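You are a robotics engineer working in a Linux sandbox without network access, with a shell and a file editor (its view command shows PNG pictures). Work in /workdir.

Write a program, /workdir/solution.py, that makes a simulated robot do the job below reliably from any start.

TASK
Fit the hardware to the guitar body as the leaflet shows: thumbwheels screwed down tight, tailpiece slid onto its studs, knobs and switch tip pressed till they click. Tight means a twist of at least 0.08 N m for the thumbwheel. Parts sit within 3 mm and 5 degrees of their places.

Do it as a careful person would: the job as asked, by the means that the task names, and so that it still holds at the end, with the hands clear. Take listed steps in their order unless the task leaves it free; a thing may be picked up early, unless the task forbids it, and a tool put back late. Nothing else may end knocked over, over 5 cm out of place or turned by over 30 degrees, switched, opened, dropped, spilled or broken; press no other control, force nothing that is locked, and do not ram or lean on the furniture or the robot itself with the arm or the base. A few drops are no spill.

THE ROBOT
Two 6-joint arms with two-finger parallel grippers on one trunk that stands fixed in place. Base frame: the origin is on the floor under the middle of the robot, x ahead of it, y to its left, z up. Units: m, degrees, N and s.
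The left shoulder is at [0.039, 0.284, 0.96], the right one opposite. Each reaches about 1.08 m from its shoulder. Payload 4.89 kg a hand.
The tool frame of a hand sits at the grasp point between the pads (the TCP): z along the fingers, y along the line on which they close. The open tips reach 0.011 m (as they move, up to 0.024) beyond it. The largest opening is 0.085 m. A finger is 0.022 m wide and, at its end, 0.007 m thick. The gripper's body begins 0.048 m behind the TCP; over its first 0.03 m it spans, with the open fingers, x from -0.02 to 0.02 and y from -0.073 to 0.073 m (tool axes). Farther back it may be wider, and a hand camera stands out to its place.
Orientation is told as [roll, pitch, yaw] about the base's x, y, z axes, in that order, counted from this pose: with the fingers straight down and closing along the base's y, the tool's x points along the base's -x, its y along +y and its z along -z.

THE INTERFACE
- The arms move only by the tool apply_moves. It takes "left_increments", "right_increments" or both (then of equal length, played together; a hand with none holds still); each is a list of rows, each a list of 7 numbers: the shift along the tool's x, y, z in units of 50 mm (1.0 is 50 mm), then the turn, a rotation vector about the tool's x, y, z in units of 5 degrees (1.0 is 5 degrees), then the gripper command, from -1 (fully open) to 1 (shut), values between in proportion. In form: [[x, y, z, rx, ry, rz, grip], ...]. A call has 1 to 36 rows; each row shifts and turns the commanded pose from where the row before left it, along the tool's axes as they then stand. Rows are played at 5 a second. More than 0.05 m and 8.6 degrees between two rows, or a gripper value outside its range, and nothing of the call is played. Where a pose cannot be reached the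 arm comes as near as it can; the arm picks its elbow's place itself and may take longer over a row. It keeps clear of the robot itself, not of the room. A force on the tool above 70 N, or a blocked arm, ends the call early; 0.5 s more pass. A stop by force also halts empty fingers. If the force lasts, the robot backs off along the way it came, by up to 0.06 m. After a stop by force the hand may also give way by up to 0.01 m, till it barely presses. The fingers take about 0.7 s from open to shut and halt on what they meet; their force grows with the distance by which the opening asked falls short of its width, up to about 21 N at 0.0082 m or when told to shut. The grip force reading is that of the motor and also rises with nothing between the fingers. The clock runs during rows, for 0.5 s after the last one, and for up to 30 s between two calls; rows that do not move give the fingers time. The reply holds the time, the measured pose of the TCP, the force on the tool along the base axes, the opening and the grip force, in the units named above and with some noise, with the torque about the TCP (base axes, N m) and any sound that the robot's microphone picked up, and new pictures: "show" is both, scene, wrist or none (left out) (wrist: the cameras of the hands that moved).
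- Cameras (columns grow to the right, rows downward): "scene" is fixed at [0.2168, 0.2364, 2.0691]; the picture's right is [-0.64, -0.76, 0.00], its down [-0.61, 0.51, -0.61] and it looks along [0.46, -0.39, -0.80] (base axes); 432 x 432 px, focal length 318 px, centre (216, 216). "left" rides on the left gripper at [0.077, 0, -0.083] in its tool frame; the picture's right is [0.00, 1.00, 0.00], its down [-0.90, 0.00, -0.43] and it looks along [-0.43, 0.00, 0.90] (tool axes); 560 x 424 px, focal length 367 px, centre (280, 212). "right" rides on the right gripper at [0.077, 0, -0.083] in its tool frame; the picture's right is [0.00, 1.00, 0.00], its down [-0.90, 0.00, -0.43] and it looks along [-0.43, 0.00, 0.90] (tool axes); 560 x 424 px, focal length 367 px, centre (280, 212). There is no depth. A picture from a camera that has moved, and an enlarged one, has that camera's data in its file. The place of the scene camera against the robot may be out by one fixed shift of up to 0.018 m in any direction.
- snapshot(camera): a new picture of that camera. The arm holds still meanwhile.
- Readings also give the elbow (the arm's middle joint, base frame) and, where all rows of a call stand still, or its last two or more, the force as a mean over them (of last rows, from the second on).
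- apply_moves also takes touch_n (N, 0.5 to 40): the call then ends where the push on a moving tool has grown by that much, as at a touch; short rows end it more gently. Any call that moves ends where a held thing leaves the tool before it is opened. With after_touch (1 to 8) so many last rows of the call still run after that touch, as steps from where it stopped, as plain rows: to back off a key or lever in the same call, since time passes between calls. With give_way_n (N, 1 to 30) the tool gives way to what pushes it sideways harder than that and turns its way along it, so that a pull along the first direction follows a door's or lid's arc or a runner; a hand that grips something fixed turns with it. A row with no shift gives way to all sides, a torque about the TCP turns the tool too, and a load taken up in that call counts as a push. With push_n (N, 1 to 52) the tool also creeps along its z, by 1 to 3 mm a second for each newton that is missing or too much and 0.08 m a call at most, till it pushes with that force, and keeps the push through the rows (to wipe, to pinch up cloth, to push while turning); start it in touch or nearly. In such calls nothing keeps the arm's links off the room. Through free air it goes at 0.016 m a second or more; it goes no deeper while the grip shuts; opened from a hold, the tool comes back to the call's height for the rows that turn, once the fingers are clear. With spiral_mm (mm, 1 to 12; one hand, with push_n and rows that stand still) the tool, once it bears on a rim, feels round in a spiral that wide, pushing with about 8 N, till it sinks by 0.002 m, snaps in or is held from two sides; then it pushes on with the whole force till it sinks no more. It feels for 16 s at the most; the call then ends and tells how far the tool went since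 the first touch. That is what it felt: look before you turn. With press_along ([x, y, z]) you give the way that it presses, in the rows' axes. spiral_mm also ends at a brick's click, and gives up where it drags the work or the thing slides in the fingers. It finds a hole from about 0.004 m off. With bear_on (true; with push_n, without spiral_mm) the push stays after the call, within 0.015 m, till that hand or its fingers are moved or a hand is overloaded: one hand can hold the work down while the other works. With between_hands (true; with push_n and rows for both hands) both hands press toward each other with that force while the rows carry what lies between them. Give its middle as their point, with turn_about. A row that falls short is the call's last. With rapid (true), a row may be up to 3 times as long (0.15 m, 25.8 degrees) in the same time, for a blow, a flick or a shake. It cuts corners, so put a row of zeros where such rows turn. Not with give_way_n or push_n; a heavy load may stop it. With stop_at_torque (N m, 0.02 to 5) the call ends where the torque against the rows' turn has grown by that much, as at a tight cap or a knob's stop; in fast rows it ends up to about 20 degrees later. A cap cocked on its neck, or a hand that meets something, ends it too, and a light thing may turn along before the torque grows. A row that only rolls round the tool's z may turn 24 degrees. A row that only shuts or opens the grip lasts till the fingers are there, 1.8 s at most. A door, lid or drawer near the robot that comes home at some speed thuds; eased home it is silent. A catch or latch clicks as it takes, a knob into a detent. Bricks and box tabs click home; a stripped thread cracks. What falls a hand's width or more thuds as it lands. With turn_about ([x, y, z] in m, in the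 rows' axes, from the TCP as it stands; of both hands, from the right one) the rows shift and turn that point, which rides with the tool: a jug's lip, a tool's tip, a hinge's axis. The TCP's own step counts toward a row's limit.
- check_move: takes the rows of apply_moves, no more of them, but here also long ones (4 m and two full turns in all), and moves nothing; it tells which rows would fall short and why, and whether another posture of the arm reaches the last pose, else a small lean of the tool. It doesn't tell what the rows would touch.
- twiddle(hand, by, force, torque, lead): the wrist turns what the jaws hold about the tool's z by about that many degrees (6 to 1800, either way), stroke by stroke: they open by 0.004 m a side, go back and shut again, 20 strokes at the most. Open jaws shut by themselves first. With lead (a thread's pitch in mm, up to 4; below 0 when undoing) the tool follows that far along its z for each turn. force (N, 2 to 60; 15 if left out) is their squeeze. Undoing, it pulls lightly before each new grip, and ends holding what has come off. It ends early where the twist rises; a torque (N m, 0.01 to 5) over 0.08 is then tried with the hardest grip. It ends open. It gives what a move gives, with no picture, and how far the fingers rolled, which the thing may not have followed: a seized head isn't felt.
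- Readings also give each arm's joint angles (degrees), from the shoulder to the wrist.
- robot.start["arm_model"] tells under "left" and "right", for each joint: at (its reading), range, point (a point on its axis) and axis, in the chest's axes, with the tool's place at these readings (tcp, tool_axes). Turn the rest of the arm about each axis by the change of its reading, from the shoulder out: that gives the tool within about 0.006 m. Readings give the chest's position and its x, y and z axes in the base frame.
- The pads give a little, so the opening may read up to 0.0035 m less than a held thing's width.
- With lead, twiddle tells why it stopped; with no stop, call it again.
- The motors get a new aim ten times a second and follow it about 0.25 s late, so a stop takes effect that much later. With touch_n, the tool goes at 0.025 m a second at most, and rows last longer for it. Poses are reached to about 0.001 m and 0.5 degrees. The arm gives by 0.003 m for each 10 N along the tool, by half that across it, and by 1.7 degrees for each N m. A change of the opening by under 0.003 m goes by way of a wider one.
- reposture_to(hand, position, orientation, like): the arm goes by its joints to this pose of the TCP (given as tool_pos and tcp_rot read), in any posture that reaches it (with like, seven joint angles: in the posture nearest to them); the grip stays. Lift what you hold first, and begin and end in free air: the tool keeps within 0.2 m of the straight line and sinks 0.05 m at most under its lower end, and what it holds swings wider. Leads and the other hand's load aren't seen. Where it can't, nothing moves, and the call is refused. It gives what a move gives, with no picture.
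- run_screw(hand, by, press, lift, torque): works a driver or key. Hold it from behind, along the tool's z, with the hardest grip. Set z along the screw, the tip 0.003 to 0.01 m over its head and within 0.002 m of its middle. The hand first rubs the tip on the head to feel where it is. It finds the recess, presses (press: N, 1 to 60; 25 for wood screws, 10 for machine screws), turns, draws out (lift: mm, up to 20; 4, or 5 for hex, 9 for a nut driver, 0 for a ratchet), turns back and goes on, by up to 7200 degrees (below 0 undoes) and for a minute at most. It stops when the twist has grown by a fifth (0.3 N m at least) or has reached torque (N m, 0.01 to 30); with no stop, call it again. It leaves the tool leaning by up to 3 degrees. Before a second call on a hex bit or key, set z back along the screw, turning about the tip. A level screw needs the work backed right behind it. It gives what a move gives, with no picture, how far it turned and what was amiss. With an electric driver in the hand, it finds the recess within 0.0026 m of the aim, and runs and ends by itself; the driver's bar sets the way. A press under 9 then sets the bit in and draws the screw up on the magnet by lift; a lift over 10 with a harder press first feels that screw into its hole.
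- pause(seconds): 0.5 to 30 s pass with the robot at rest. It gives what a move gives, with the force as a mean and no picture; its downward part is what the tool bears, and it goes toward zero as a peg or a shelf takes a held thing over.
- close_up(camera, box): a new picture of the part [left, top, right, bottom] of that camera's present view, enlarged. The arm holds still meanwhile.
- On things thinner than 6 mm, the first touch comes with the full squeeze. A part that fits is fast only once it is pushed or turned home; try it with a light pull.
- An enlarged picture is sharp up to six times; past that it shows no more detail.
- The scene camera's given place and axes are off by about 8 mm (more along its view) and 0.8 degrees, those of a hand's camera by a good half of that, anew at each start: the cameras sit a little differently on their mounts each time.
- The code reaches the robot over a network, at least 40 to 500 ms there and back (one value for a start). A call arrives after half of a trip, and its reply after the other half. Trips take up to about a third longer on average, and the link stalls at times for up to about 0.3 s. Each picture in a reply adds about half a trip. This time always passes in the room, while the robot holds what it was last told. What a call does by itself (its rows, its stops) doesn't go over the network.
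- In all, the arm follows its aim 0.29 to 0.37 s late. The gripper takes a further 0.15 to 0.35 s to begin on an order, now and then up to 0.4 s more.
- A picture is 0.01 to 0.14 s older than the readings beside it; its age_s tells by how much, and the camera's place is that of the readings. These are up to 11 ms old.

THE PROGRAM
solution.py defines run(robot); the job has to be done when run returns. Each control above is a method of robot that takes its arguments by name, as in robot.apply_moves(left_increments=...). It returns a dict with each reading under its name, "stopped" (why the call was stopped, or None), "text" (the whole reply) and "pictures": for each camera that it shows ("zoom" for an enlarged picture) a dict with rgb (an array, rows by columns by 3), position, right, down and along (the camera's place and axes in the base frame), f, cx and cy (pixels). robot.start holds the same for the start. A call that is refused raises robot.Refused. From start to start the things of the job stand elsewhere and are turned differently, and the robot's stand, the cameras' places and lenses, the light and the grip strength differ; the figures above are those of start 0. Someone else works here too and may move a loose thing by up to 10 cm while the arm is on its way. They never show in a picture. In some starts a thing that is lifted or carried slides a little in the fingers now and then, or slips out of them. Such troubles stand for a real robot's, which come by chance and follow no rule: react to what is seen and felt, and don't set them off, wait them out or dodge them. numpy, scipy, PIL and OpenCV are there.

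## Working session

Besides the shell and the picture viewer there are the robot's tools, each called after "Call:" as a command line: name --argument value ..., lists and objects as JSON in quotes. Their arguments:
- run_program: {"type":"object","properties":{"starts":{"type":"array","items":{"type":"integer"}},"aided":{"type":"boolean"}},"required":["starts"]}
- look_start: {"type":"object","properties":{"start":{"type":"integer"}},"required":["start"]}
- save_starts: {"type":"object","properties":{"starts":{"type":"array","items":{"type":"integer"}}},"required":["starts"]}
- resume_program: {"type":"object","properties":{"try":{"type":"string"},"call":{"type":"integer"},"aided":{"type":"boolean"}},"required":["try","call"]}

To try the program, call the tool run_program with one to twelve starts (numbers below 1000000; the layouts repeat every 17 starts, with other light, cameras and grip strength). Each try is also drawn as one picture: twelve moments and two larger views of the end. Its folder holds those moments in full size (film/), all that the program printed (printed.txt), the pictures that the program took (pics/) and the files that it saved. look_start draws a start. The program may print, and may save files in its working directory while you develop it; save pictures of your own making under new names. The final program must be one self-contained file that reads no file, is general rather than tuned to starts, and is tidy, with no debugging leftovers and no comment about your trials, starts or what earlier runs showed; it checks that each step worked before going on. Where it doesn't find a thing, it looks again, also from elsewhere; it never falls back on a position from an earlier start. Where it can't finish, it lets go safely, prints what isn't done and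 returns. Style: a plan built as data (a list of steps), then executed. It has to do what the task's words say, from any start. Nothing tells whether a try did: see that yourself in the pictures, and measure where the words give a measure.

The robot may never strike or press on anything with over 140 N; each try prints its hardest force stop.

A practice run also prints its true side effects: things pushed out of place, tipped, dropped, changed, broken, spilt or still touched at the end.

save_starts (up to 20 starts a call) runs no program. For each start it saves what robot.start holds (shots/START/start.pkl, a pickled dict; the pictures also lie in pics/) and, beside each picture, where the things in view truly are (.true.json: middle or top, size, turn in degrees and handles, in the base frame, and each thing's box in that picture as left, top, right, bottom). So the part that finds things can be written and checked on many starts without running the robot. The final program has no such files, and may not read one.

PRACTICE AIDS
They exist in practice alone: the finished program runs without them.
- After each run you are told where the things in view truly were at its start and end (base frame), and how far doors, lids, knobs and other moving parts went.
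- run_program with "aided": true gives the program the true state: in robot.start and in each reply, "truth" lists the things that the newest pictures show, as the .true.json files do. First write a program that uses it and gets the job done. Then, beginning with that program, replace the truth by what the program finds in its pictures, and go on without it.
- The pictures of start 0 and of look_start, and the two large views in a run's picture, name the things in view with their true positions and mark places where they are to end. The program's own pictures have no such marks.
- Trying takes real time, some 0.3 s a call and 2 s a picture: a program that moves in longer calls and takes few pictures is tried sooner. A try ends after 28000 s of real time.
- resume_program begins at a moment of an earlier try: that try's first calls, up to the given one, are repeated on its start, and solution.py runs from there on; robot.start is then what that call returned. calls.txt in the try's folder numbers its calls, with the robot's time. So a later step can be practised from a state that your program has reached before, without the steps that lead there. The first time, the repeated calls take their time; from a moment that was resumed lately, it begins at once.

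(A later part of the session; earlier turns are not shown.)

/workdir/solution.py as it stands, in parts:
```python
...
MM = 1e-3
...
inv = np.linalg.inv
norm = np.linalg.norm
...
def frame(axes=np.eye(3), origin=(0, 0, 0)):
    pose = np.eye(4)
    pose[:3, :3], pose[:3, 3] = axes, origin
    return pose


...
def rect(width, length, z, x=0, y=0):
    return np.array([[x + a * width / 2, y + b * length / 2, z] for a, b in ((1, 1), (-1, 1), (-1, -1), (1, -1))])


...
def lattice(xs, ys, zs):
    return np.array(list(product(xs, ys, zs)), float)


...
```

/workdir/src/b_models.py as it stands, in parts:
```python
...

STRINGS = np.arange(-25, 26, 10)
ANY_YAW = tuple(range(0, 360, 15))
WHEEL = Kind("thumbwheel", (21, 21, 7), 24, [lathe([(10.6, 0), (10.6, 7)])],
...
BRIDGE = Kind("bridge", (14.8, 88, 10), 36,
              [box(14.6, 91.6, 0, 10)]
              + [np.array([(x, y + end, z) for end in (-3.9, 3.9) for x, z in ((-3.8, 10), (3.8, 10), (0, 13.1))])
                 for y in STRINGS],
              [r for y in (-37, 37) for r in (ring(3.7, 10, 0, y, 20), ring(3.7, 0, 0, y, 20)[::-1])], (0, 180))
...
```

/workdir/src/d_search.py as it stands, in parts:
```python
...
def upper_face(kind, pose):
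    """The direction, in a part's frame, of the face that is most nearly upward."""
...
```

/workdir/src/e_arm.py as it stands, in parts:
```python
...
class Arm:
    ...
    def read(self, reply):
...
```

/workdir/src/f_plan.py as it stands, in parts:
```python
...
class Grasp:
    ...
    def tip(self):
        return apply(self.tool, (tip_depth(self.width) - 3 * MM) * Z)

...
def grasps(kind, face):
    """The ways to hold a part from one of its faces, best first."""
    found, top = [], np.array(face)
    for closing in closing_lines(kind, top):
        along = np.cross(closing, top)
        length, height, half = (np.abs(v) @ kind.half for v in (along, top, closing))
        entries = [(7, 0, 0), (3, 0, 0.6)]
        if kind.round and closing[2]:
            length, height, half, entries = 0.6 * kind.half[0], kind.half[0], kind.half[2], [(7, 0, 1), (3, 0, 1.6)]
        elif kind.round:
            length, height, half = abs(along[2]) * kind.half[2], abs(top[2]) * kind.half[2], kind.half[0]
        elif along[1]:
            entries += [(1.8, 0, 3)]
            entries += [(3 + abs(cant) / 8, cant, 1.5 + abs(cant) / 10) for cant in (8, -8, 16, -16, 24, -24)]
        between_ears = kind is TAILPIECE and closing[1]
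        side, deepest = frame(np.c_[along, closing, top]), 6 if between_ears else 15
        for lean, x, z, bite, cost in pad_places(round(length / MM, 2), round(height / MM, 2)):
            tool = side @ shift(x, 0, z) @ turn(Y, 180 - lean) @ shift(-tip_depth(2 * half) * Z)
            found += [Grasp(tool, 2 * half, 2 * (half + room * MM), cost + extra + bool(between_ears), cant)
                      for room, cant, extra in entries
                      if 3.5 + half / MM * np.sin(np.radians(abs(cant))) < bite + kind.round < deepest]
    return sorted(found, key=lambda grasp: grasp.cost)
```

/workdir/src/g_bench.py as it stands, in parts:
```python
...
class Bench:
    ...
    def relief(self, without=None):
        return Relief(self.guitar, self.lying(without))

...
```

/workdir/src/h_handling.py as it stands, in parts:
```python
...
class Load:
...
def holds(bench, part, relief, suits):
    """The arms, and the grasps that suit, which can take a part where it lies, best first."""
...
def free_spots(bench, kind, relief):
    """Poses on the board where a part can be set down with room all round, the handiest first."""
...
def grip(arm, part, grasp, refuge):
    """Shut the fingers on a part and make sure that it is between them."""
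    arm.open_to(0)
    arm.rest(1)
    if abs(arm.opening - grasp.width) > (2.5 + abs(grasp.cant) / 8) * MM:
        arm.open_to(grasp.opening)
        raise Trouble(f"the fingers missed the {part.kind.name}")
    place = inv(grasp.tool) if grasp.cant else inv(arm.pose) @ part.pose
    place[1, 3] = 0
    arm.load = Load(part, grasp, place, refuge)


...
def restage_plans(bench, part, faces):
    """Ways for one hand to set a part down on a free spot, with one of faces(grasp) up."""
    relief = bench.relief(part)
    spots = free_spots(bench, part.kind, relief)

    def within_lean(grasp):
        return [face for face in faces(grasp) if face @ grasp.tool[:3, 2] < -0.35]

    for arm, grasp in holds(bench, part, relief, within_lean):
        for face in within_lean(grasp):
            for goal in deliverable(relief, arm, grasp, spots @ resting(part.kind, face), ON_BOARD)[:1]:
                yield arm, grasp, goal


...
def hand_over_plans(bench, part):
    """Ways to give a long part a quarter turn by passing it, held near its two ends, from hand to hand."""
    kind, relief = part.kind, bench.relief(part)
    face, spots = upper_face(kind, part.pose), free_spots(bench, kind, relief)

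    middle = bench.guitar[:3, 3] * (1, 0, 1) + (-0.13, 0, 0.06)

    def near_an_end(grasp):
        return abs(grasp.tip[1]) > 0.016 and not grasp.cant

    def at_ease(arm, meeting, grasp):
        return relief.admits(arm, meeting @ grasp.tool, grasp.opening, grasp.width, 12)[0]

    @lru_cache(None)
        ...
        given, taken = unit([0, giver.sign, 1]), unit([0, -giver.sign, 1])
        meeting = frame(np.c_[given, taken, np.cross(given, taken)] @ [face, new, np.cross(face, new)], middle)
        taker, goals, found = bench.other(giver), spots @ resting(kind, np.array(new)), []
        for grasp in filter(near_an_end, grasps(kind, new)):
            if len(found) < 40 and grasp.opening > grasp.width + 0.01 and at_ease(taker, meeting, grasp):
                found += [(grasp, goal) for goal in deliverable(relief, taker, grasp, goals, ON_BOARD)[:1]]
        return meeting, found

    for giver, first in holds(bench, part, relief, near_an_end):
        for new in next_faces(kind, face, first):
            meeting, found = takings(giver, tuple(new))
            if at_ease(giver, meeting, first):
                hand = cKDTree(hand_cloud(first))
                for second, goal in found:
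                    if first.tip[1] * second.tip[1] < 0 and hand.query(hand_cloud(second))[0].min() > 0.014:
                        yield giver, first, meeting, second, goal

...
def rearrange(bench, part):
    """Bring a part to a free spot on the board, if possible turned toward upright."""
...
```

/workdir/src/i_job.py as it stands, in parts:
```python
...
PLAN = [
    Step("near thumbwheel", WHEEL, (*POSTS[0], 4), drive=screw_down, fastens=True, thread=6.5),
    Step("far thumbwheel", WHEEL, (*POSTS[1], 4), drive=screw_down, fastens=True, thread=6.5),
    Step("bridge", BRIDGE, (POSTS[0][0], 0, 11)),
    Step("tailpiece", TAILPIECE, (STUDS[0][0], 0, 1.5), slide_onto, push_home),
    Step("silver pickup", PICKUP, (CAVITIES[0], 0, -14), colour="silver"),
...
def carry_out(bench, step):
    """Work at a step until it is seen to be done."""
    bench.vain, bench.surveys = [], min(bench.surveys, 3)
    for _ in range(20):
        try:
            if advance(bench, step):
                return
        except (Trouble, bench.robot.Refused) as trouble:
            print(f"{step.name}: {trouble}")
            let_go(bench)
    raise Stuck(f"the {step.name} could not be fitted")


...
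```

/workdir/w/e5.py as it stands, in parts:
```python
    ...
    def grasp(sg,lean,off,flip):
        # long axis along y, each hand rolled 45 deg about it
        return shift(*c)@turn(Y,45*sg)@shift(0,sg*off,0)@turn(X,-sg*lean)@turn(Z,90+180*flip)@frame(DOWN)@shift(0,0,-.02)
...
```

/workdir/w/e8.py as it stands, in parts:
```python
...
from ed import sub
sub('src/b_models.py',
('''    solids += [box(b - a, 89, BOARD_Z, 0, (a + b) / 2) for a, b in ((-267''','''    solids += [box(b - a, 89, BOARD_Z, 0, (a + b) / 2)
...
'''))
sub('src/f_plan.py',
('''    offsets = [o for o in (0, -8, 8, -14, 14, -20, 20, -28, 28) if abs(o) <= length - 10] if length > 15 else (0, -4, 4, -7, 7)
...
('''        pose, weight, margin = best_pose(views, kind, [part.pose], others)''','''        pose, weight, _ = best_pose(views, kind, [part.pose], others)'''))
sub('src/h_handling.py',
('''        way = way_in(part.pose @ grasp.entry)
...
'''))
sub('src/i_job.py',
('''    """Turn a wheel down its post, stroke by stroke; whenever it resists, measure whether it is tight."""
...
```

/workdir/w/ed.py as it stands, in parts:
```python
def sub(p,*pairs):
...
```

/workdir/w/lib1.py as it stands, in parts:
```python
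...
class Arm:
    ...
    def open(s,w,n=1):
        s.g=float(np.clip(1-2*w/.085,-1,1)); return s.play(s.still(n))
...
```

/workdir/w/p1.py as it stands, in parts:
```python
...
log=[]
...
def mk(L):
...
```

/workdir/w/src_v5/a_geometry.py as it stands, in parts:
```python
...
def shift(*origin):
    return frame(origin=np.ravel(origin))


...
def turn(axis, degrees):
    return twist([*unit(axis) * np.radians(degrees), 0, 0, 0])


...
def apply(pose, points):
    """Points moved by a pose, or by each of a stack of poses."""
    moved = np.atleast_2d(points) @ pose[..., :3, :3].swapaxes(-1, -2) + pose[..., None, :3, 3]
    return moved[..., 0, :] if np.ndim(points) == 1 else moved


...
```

View /workdir/w/f3.png

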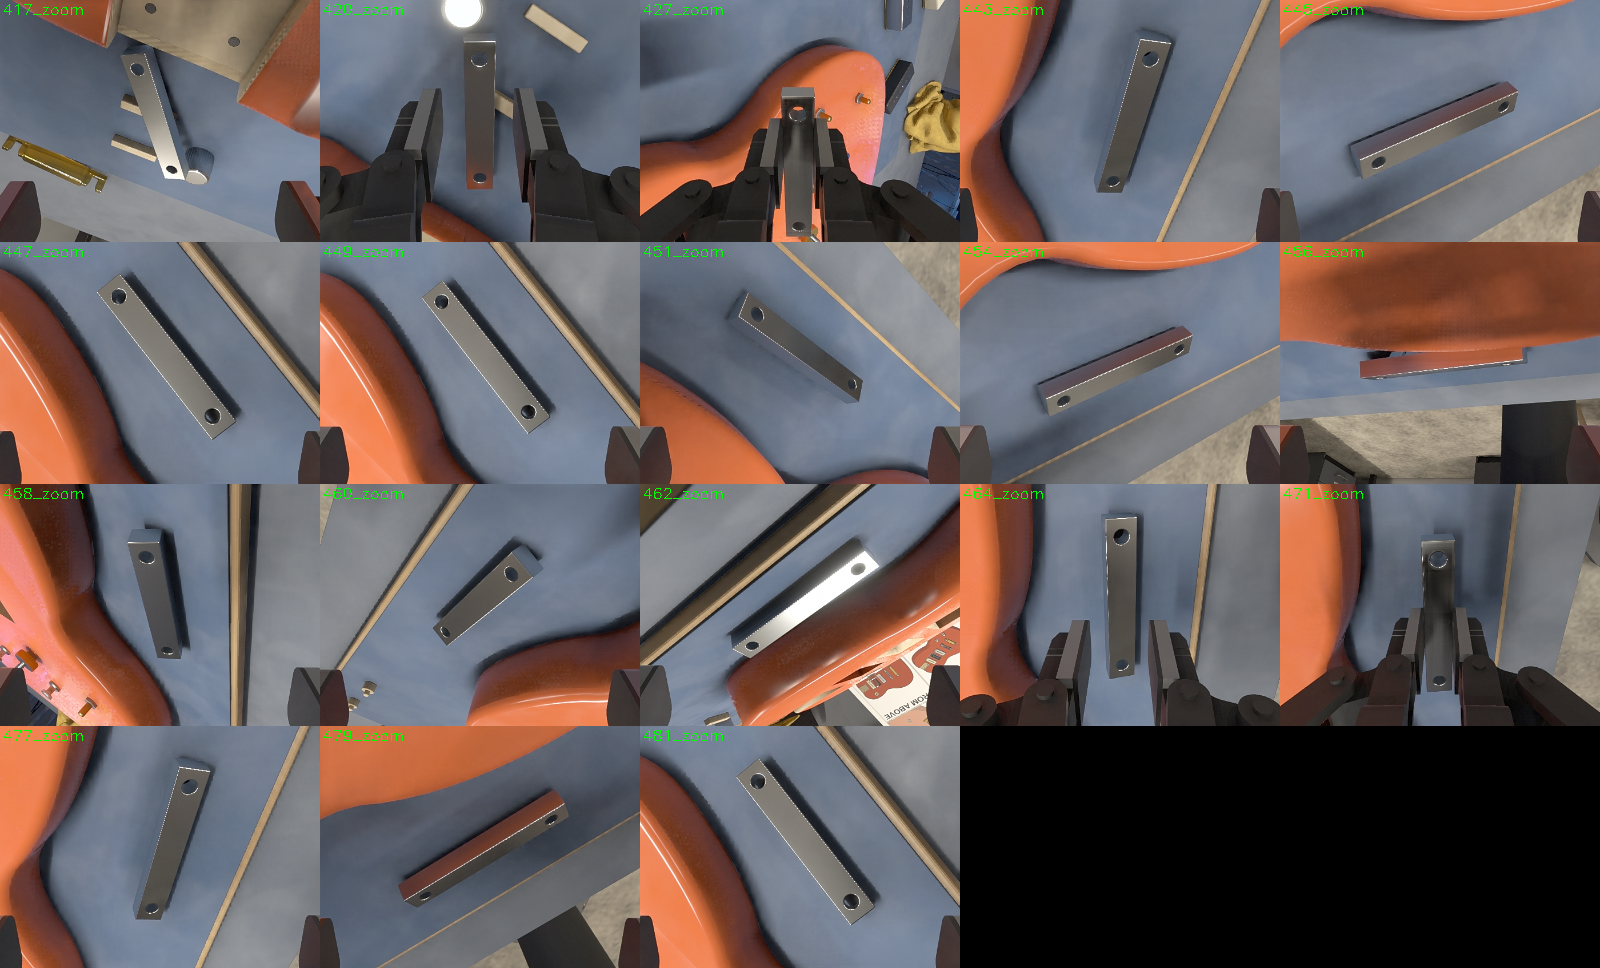

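```bash
cd /workdir; python - <<'EOF'
import glob,re
for f in sorted(glob.glob('runs/01[4-9]*/spy.txt')+glob.glob('runs/02*/spy.txt')):
    L=open(f).read().split('\n')
    for i,l in enumerate(L):
        if 'PICK bridge' in l:
            t=int(re.search(r'tilt(\d+)',l)[1])
            if t>12:
                ws=[]; tr=''
                for m in L[i+1:i+45]:
                    if '=====' in m: break
                    if 'rest<grip' in m: ws.append(re.search(r' w([\d.]+)',m)[1])
                    if 'TROUBLE' in m: tr=m.split('TROUBLE')[1]
                print(f[5:-8],l[l.index('tilt'):].replace('  ',' '),ws,tr)
EOF
cat > w/p3.py <<'EOF'
from p1 import *
import p1
for L in map(int,sys.argv[1:]):
  for tilt in (0,12,-12,23,-23):
    B=mk(L); step=PLAN[2]; part=[p for p in B.parts if p.kind is BRIDGE][0]
    R=B.relief(part); spot=free_spots(B,BRIDGE,R)[0]
    p=turn(Y,180+tilt); p=spot@shift(-apply(p,BRIDGE.shape.corners)[:,2].min()*Z)@p
    part.pose=p; part.staged=True; log.clear(); t=time.time()
    for i in range(2):
        rearrange(B,part); log.append(str(upper_face(BRIDGE,part.pose)))
    print(L,tilt,'%.0fs'%(time.time()-t),' | '.join(log))
EOF
cd w; sed -i 's/^def gd(G): return \(.*\)$/def gd(G): return \1+" w%.0f tip%s"%(G.width*1e3,(G.tip*1e3).round(1)[[0,2]])/' p1.py; timeout 500 python p3.py 13 2
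```

```text
016_start34 tilt31 cost 5.9 cant -24 lean 38 open 6 tip [0. 4.9 2. ] ['15.1'] 
016_start45 tilt28 cost 5.5 cant -24 lean 29 open 6 tip [0. 7. 1.9] []  the bridge has moved
020_start64 tilt25 cost 1.2 cant 0 lean 25 open 7 tip [0. 1. 1.9] ['15.2'] 
020_start65 tilt16 cost 1.6 cant 0 lean 20 open 7 tip [0. 6. 1.2] ['15.2'] 
020_start66 tilt30 cost 4.2 cant 16 lean 30 open 5 tip [ 0. -0. 1.] ['0.1']  the fingers missed the bridge
021_start66 tilt29 cost 4.2 cant 16 lean 29 open 5 tip [ 0. -0. 1.] []  the fingers met something at the bridge
022_start66 tilt30 cost 4.9 cant 24 lean 30 open 6 tip [ 0. -0. -0.5] ['15.6'] 
13 0 1s HO r c1.8 lean0 op7 off-20 w15 tip[0. 2.] > c2.0 lean16 op7 off18 w10 tip[-0.9  0. ] | [1. 0. 0.] | HO r c1.7 lean0 op7 off20 w10 tip[-2.6  0. ] > c2.2 lean16 op7 off-18 w15 tip[0.  1.2] | [0. 0. 1.]
13 12 1s HO r c3.2 lean16 op3 off17 w15 tip[ 0.  -4.2] > c1.7 lean0 op7 off-20 w10 tip[-2.6  0. ] | [1. 0. 0.] | HO r c1.7 lean0 op7 off-20 w10 tip[-2.6  0. ] > c2.2 lean16 op7 off18 w15 tip[0.  1.2] | [0. 0. 1.]
13 -12 2s HO r c2.1 lean0 op7 off-20 w15 tip[ 0. -1.] > c2.0 lean16 op7 off18 w10 tip[-0.9  0. ] | [1. 0. 0.] | HO r c1.7 lean0 op7 off20 w10 tip[-2.6  0. ] > c2.2 lean16 op7 off-18 w15 tip[0.  1.2] | [0. 0. 1.]
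13 23 5s r c4.7 cant-24 lean0 op6 off-0 w15 tip[0. 2.] | stage[   0. -170.] | [-0. -0. -1.] | HO r c1.8 lean0 op7 off-20 w15 tip[0. 2.] > c2.0 lean16 op7 off18 w10 tip[-0.9  0. ] | [1. 0. 0.]
13 -23 1s HO r c3.3 lean0 op3 off-20 w15 tip[ 0. -4.] > c2.0 lean16 op7 off18 w10 tip[-0.9  0. ] | [1. 0. 0.] | HO r c1.7 lean0 op7 off20 w10 tip[-2.6  0. ] > c2.2 lean16 op7 off-18 w15 tip[0.  1.2] | [0. 0. 1.]
2 0 1s HO l c1.8 lean0 op7 off-20 w15 tip[0. 2.] > c2.0 lean16 op7 off18 w10 tip[0.9 0. ] | [-1. -0. -0.] | HO r c1.7 lean0 op7 off20 w10 tip[2.6 0. ] > c2.2 lean16 op7 off-18 w15 tip[0.  1.2] | [0. 0. 1.]
2 12 1s HO l c3.2 lean16 op3 off17 w15 tip[ 0.  -4.2] > c1.7 lean0 op7 off-20 w10 tip[-2.6  0. ] | [1. 0. 0.] | HO r c1.7 lean0 op7 off-20 w10 tip[-2.6  0. ] > c2.2 lean16 op7 off18 w15 tip[0.  1.2] | [0. 0. 1.]
2 -12 2s HO l c2.1 lean0 op7 off-20 w15 tip[ 0. -1.] > c2.0 lean16 op7 off18 w10 tip[0.9 0. ] | [-1. -0. -0.] | HO r c1.7 lean0 op7 off20 w10 tip[2.6 0. ] > c2.2 lean16 op7 off-18 w15 tip[0.  1.2] | [0. 0. 1.]
2 23 4s l c4.7 cant-24 lean0 op6 off-0 w15 tip[0. 2.] | stage[   0. -170.] | [-0. -0. -1.] | HO l c1.8 lean0 op7 off-20 w15 tip[0. 2.] > c2.0 lean16 op7 off18 w10 tip[0.9 0. ] | [-1. -0. -0.]
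2 -23 1s HO l c3.3 lean0 op3 off-20 w15 tip[ 0. -4.] > c2.0 lean16 op7 off18 w10 tip[0.9 0. ] | [-1. -0. -0.] | HO r c1.7 lean0 op7 off20 w10 tip[2.6 0. ] > c2.2 lean16 op7 off-18 w15 tip[0.  1.2] | [0. 0. 1.]
```

```bash
cd /workdir; rm -rf w/src_v6; cp -r src w/src_v6; cp solution.py w/solution_17of17.py; cat > w/e9.py <<'EOF'
import sys; sys.path.insert(0,'/workdir/w')
from ed import sub
sub('src/b_models.py',
('''STRINGS = np.arange(-25, 26, 10)
''','''STRINGS, SADDLE = np.arange(-25, 26, 10), 3.1
'''),
('''(0, 13.1))])''','''(0, 10 + SADDLE))])'''),
('''              + [np.array([(x, y + end, z) for end in (-3.9, 3.9) for x, z in ((-3.8, 10), (3.8, 10), (0, 10 + SADDLE))])
                 for y in STRINGS],
''','''              + [np.vstack([rect(7.6, 7.8, 10, 0, y), lattice([0], (y - 3.9, y + 3.9), [10 + SADDLE])])
                 for y in STRINGS],
'''))
sub('src/f_plan.py',
('''    """The ways to hold a part from one of its faces, best first."""
''','''    """The ways to hold a part from one of its faces, best first.

    Fingers on the tailpiece's ends stay above its ears; a finger on the bridge's saddles reaches over their ridge."""
'''),
('''        side, deepest = frame(np.c_[along, closing, top]), 6 if between_ears else 15
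''','''        side, shallowest, deepest = frame(np.c_[along, closing, top]), 3.5, 6 if between_ears else 15
        if kind is BRIDGE and closing[2]:
            side, half, length, shallowest = shift(SADDLE / 2 * MM * Z) @ side, half + SADDLE / 2 * MM, 0.03, 9
'''),
('''if 3.5 + half / MM''','''if shallowest + half / MM'''))
sub('src/h_handling.py',
('''    place[1, 3] = 0
''','''    place[1, 3] = inv(grasp.tool)[1, 3]
'''),
('''    """Ways for one hand to set a part down on a free spot, with one of faces(grasp) up."""
    relief = bench.relief(part)
    spots = free_spots(bench, part.kind, relief)
''','''    """Ways for one hand to set a part down on another, free spot, with one of faces(grasp) up."""
    relief = bench.relief(part)
    spots = free_spots(bench, part.kind, relief)
    spots = spots[norm((spots - part.pose)[:, :3, 3], axis=1) > 0.03]
'''),
('''    face, spots = upper_face(kind, part.pose), free_spots(bench, kind, relief)

    middle =''','''    face, spots = upper_face(kind, part.pose), free_spots(bench, kind, relief)
    middle ='''),
('''    def near_an_end(grasp):
        return abs(grasp.tip[1]) > 0.016 and not grasp.cant
''','''    def near_an_end(grasp, canted=False):
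        return abs(grasp.tip[1]) > 0.016 and (canted or not grasp.cant)
'''),
('''holds(bench, part, relief, near_an_end):''','''holds(bench, part, relief, lambda grasp: near_an_end(grasp, part.staged)):'''))
sub('src/i_job.py',('for _ in range(20):','for _ in range(30):'))
EOF
python w/e9.py; cd w; python - <<'EOF'
import off, offo, numpy as np
a,b=off.BRIDGE.shape,offo.BRIDGE.shape
print(len(a.points),len(b.points),np.allclose(np.sort(a.points,0),np.sort(b.points,0)))
EOF
(timeout 500 python p3.py 13 2 15 > o1.txt 2>&1 & timeout 500 python p1.py $(seq 0 16) > o2.txt 2>&1; wait); cat o1.txt; sed 's/ w[0-9]* tip\[[^]]*\]//g' o2.txt | cut -c1-170
```

```text
614 614 True
13 0 1s HO r c1.8 lean0 op7 off-20 w15 tip[0. 2.] > c2.0 lean16 op7 off18 w13 tip[-0.9  1.6] | [1. 0. 0.] | HO r c1.7 lean0 op7 off-20 w13 tip[-2.6  1.6] > c2.2 lean16 op7 off18 w15 tip[0.  1.2] | [0. 0. 1.]
13 12 1s HO r c3.2 lean16 op3 off17 w15 tip[ 0.  -4.2] > c1.7 lean0 op7 off-20 w13 tip[-2.6  1.6] | [1. 0. 0.] | HO r c1.7 lean0 op7 off-20 w13 tip[-2.6  1.6] > c2.2 lean16 op7 off18 w15 tip[0.  1.2] | [0. 0. 1.]
13 -12 1s HO r c2.1 lean0 op7 off-20 w15 tip[ 0. -1.] > c2.0 lean16 op7 off18 w13 tip[-0.9  1.6] | [1. 0. 0.] | HO r c1.7 lean0 op7 off-20 w13 tip[-2.6  1.6] > c2.2 lean16 op7 off18 w15 tip[0.  1.2] | [0. 0. 1.]
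13 23 1s HO r c5.3 cant-16 lean8 op5 off19 w15 tip[ 0.  -1.9] > c1.8 lean8 op7 off-19 w13 tip[-1.7  1.6] | [1. 0. 0.] | HO r c1.7 lean0 op7 off-20 w13 tip[-2.6  1.6] > c2.2 lean16 op7 off18 w15 tip[0.  1.2] | [0. 0. 1.]
13 -23 1s HO r c3.3 lean0 op3 off-20 w15 tip[ 0. -4.] > c2.0 lean16 op7 off18 w13 tip[-0.9  1.6] | [1. 0. 0.] | HO r c1.7 lean0 op7 off-20 w13 tip[-2.6  1.6] > c2.2 lean16 op7 off18 w15 tip[0.  1.2] | [0. 0. 1.]
2 0 1s HO l c1.8 lean0 op7 off-20 w15 tip[0. 2.] > c2.0 lean16 op7 off18 w13 tip[0.9 1.6] | [-1. -0. -0.] | HO r c1.7 lean0 op7 off20 w13 tip[2.6 1.6] > c2.2 lean16 op7 off-18 w15 tip[0.  1.2] | [0. 0. 1.]
2 12 1s HO l c3.2 lean16 op3 off17 w15 tip[ 0.  -4.2] > c1.7 lean0 op7 off-20 w13 tip[-2.6  1.6] | [1. 0. 0.] | HO r c1.7 lean0 op7 off-20 w13 tip[-2.6  1.6] > c2.2 lean16 op7 off18 w15 tip[0.  1.2] | [0. 0. 1.]
2 -12 2s HO l c2.1 lean0 op7 off-20 w15 tip[ 0. -1.] > c2.0 lean16 op7 off18 w13 tip[0.9 1.6] | [-1. -0. -0.] | HO r c1.7 lean0 op7 off20 w13 tip[2.6 1.6] > c2.2 lean16 op7 off-18 w15 tip[0.  1.2] | [0. 0. 1.]
2 23 2s HO l c5.3 cant-16 lean8 op5 off19 w15 tip[ 0.  -1.9] > c1.8 lean8 op7 off-19 w13 tip[1.7 1.6] | [-1. -0. -0.] | HO r c1.7 lean0 op7 off20 w13 tip[2.6 1.6] > c2.2 lean16 op7 off-18 w15 tip[0.  1.2] | [0. 0. 1.]
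2 -23 1s HO l c3.3 lean0 op3 off-20 w15 tip[ 0. -4.] > c2.0 lean16 op7 off18 w13 tip[0.9 1.6] | [-1. -0. -0.] | HO r c1.7 lean0 op7 off20 w13 tip[2.6 1.6] > c2.2 lean16 op7 off-18 w15 tip[0.  1.2] | [0. 0. 1.]
15 0 0s HO r c1.8 lean0 op7 off-20 w15 tip[0. 2.] > c2.0 lean16 op7 off18 w13 tip[-0.9  1.6] | [1. 0. 0.] | HO r c1.7 lean0 op7 off-20 w13 tip[-2.6  1.6] > c2.2 lean16 op7 off18 w15 tip[0.  1.2] | [0. 0. 1.]
15 12 1s HO r c4.4 cant-8 lean0 op4 off-20 w15 tip[ 0. -1.] > c2.0 lean16 op7 off18 w13 tip[-0.9  1.6] | [1. 0. 0.] | HO r c1.7 lean0 op7 off-20 w13 tip[-2.6  1.6] > c2.2 lean16 op7 off18 w15 tip[0.  1.2] | [0. 0. 1.]
15 -12 1s HO r c2.1 lean0 op7 off-20 w15 tip[ 0. -1.] > c2.0 lean16 op7 off18 w13 tip[-0.9  1.6] | [1. 0. 0.] | HO r c1.7 lean0 op7 off-20 w13 tip[-2.6  1.6] > c2.2 lean16 op7 off18 w15 tip[0.  1.2] | [0. 0. 1.]
15 23 2s HO r c5.7 cant-24 lean0 op6 off-20 w15 tip[0. 2.] > c2.0 lean16 op7 off18 w13 tip[-0.9  1.6] | [1. 0. 0.] | HO r c1.7 lean0 op7 off-20 w13 tip[-2.6  1.6] > c2.2 lean16 op7 off18 w15 tip[0.  1.2] | [0. 0. 1.]
15 -23 1s HO r c3.3 lean0 op3 off-20 w15 tip[ 0. -4.] > c2.0 lean16 op7 off18 w13 tip[-0.9  1.6] | [1. 0. 0.] | HO r c1.7 lean0 op7 off-20 w13 tip[-2.6  1.6] > c2.2 lean16 op7 off18 w15 tip[0.  1.2] | [0. 0. 1.]
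0 [0.94 0.01] 17s stroke l 184 lean 0 stroke l 112 lean 32 
   bridge: r c5.5 cant-24 lean24 op6 off-3 | stage[   0. -170.] | l c1.0 lean8 op7 off-1 
   tailpiece: r c2.3 END lean0 op7 off0 | stage[   0. -170.] | l c0.9 lean8 op7 off1 
   switch tip: r c2.7 lean40 op7 off-4 
   second knob: r c2.4 lean24 op7 off-1 | stage[260. -80.] | r c2.1 lean66 op7 off2 | stage[  60. -170.] | l c1.0 lean0 op7 off0
1 [ 0.89 -0.09] 2s stroke l 184 lean 0 stroke l 120 lean 32 
   tailpiece: HO r c2.0 lean16 op7 off-18 > c1.7 lean0 op7 off20 | l c0.9 lean8 op7 off1
2 [0.89 0.01] 3s stroke l 184 lean 0 stroke l 120 lean 8 
   tailpiece: r c2.4 END lean8 op7 off0 | stage[   0. -170.] | l c0.7 lean0 op7 off-0
3 [0.83 0.01] 2s stroke l 184 lean 0 stroke l 184 lean 0 
   tailpiece: HO r c1.7 lean0 op7 off-20 > c2.0 lean16 op7 off18 | HO r c1.7 lean0 op7 off-20 > c2.0 lean16 op7 off18 | l c0.7 lean0 op7 off-0 
   second knob: r c1.8 lean24 op7 off0 | stage[260. -80.] | r c1.1 lean8 op7 off-1
4 [ 0.89 -0.09] 2s stroke l 184 lean 0 stroke l 120 lean 32 
   tailpiece: HO r c2.6 lean0 op3 off20 > c2.0 lean16 op7 off-18 | l c0.8 lean8 op7 off1
5 [0.83 0.06] 1s stroke l 184 lean 0 stroke l 184 lean 0 
   tailpiece: HO r c1.9 lean8 op7 off-19 > c1.8 lean8 op7 off19 | l c0.7 lean0 op7 off-0
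6 [0.83 0.01] 1s stroke l 184 lean 0 stroke l 184 lean 0
7 [0.83 0.01] 2s stroke l 184 lean 0 stroke l 184 lean 0 
   switch tip: l c4.8 lean45 op7 off-0 | stage[   0. -185.] | r c1.3 lean16 op7 off-2
8 [ 0.83 -0.04] 1s stroke l 184 lean 0 stroke l 184 lean 0
9 [ 0.83 -0.09] 1s stroke l 184 lean 0 stroke l 144 lean 8 
   second knob: r c2.9 lean24 op7 off0 | stage[260. -80.] | r c1.0 lean0 op7 off0
10 [ 0.89 -0.09] 3s stroke l 184 lean 0 stroke l 120 lean 32 
   tailpiece: r c2.7 lean24 op3 off4
11 [ 0.89 -0.09] 6s stroke l 184 lean 0 stroke l 120 lean 32 
   bridge: r c5.5 cant-24 lean8 op6 off7 | stage[   0. -170.] | l c1.0 lean8 op7 off-1
12 [0.83 0.01] 2s stroke l 184 lean 0 stroke l 184 lean 0 
   silver pickup: HO l c1.7 lean0 op7 off-20 > c2.0 lean16 op7 off18 | l c0.8 lean0 op7 off0
13 [ 0.83 -0.04] 2s stroke l 184 lean 0 stroke l 184 lean 0
14 [ 0.89 -0.04] 2s stroke l 184 lean 0 stroke l 112 lean 16 
   tailpiece: HO r c1.7 lean0 op7 off-20 > c2.0 lean16 op7 off18 | l c0.7 lean0 op7 off-0
15 [ 0.89 -0.14] 4s stroke r 184 lean 0 stroke r 120 lean 24 
   bridge: r c3.6 cant8 lean0 op4 off-0 | stage[  60. -170.] | r c1.4 lean8 op7 off-1 
   cream pickup: l c0.7 lean0 op7 off0 | stage[-280. -140.] | r c0.8 lean0 op7 off-0
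16 [0.89 0.01] 3s stroke l 184 lean 0 stroke l 120 lean 8 
   tailpiece: r c0.7 lean0 op7 off0 | stage[  20. -170.] | l c0.7 lean0 op7 off-0 
   silver pickup: HO r c1.7 lean0 op7 off20 > c2.0 lean16 op7 off-18 | l c0.9 lean8 op7 off-1
```

```bash
cd /workdir && ls && ls src w | head -100 && cat w/build.sh && diff <(cat w/solution_17of17.py) solution.py && echo same; diff -r w/src_v6 src
```

```text
__pycache__
pics
runs
shots
solution.py
src
start0
w
src:
a_geometry.py
b_models.py
c_fit.py
d_search.py
e_arm.py
f_plan.py
g_bench.py
h_handling.py
i_job.py

w:
a.png
a.txt
b.txt
build.sh
c0_0.pkl
c0_1.pkl
c0_10.pkl
c0_11.pkl
c0_12.pkl
c0_13.pkl
c0_14.pkl
c0_15.pkl
c0_16.pkl
c0_2.pkl
c0_3.pkl
c0_4.pkl
c0_5.pkl
c0_6.pkl
c0_7.pkl
c0_8.pkl
c0_9.pkl
c1.py
c2.py
c3.py
c4.py
c5.py
c6.py
c7.py
cal0.pkl
cal1.pkl
cal10.pkl
cal11.pkl
cal12.pkl
cal13.pkl
cal14.pkl
cal15.pkl
cal16.pkl
cal2.pkl
cal3.pkl
cal4.pkl
cal5.pkl
cal6.pkl
cal7.pkl
cal8.pkl
cal9.pkl
cand0.pkl
cand1.pkl
cand10.pkl
cand11.pkl
cand12.pkl
cand13.pkl
cand14.pkl
cand15.pkl
cand16.pkl
cand2.pkl
cand3.pkl
cand4.pkl
cand5.pkl
cand6.pkl
cand7.pkl
cand8.pkl
cand9.pkl
cases.pkl
cases.py
data.py
dev.py
dev2.py
dim.py
drop.py
e1.py
e2.py
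e3.py
e4.py
e5.py
e6.py
e7.py
e8.py
e9.py
ed.py
ev.pkl
f1.png
f2.png
f3.png
fin.py
fix.pkl
fs.py
g1.py
g2.py
#!/bin/bash
# usage: build.sh [extra files]; "final" builds without hooks
cd /workdir
if [ "$1" = final ]; then cat src/*.py > solution.py; else cat src/*.py w/dev.py w/dev2.py "$@" > solution.py; fi
python -m py_compile solution.py && wc -l solution.py
same
diff -r w/src_v6/b_models.py src/b_models.py
80c80
< STRINGS = np.arange(-25, 26, 10)
---
> STRINGS, SADDLE = np.arange(-25, 26, 10), 3.1
86c86
<               + [np.array([(x, y + end, z) for end in (-3.9, 3.9) for x, z in ((-3.8, 10), (3.8, 10), (0, 13.1))])
---
>               + [np.vstack([rect(7.6, 7.8, 10, 0, y), lattice([0], (y - 3.9, y + 3.9), [10 + SADDLE])])
diff -r w/src_v6/f_plan.py src/f_plan.py
116c116,118
<     """The ways to hold a part from one of its faces, best first."""
---
>     """The ways to hold a part from one of its faces, best first.
> 
>     Fingers on the tailpiece's ends stay above its ears; a finger on the bridge's saddles reaches over their ridge."""
130c132,134
<         side, deepest = frame(np.c_[along, closing, top]), 6 if between_ears else 15
---
>         side, shallowest, deepest = frame(np.c_[along, closing, top]), 3.5, 6 if between_ears else 15
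>         if kind is BRIDGE and closing[2]:
>             side, half, length, shallowest = shift(SADDLE / 2 * MM * Z) @ side, half + SADDLE / 2 * MM, 0.03, 9
135c139
<                       if 3.5 + half / MM * np.sin(np.radians(abs(cant))) < bite + kind.round < deepest]
---
>                       if shallowest + half / MM * np.sin(np.radians(abs(cant))) < bite + kind.round < deepest]
diff -r w/src_v6/h_handling.py src/h_handling.py
84c84
<     place[1, 3] = 0
---
>     place[1, 3] = inv(grasp.tool)[1, 3]
171c171
<     """Ways for one hand to set a part down on a free spot, with one of faces(grasp) up."""
---
>     """Ways for one hand to set a part down on another, free spot, with one of faces(grasp) up."""
173a174
>     spots = spots[norm((spots - part.pose)[:, :3, 3], axis=1) > 0.03]
195d195
< 
198,199c198,199
<     def near_an_end(grasp):
<         return abs(grasp.tip[1]) > 0.016 and not grasp.cant
---
>     def near_an_end(grasp, canted=False):
>         return abs(grasp.tip[1]) > 0.016 and (canted or not grasp.cant)
214c214
<     for giver, first in holds(bench, part, relief, near_an_end):
---
>     for giver, first in holds(bench, part, relief, lambda grasp: near_an_end(grasp, part.staged)):
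diff -r w/src_v6/i_job.py src/i_job.py
228c228
<     for _ in range(20):
---
>     for _ in range(30):
```

```bash
cd /workdir && python w/fin.py 024 w/f1.png 71 75 77; ls tries 2>/dev/null | tail; cat w/fin.py
```

```text
import sys,glob,cv2,numpy as np
run=sys.argv[1]; starts=sys.argv[3:]; rows=[]
for s in starts:
    fs=sorted(glob.glob(f'/workdir/runs/{run}_start{s}/pics/*.png'),key=lambda f:int(f.split('/')[-1].split('_')[0]))[-4:]
    ims=[cv2.resize(cv2.imread(f),(476,360)) for f in (fs[0],fs[2],fs[3])]
    ims=[np.clip(255*(i/255.)**0.7,0,255).astype(np.uint8) for i in ims]
    r=np.hstack(ims); cv2.putText(r,s,(5,25),0,0.9,(0,255,0),2); rows.append(r)
cv2.imwrite(sys.argv[2],np.vstack(rows))
```

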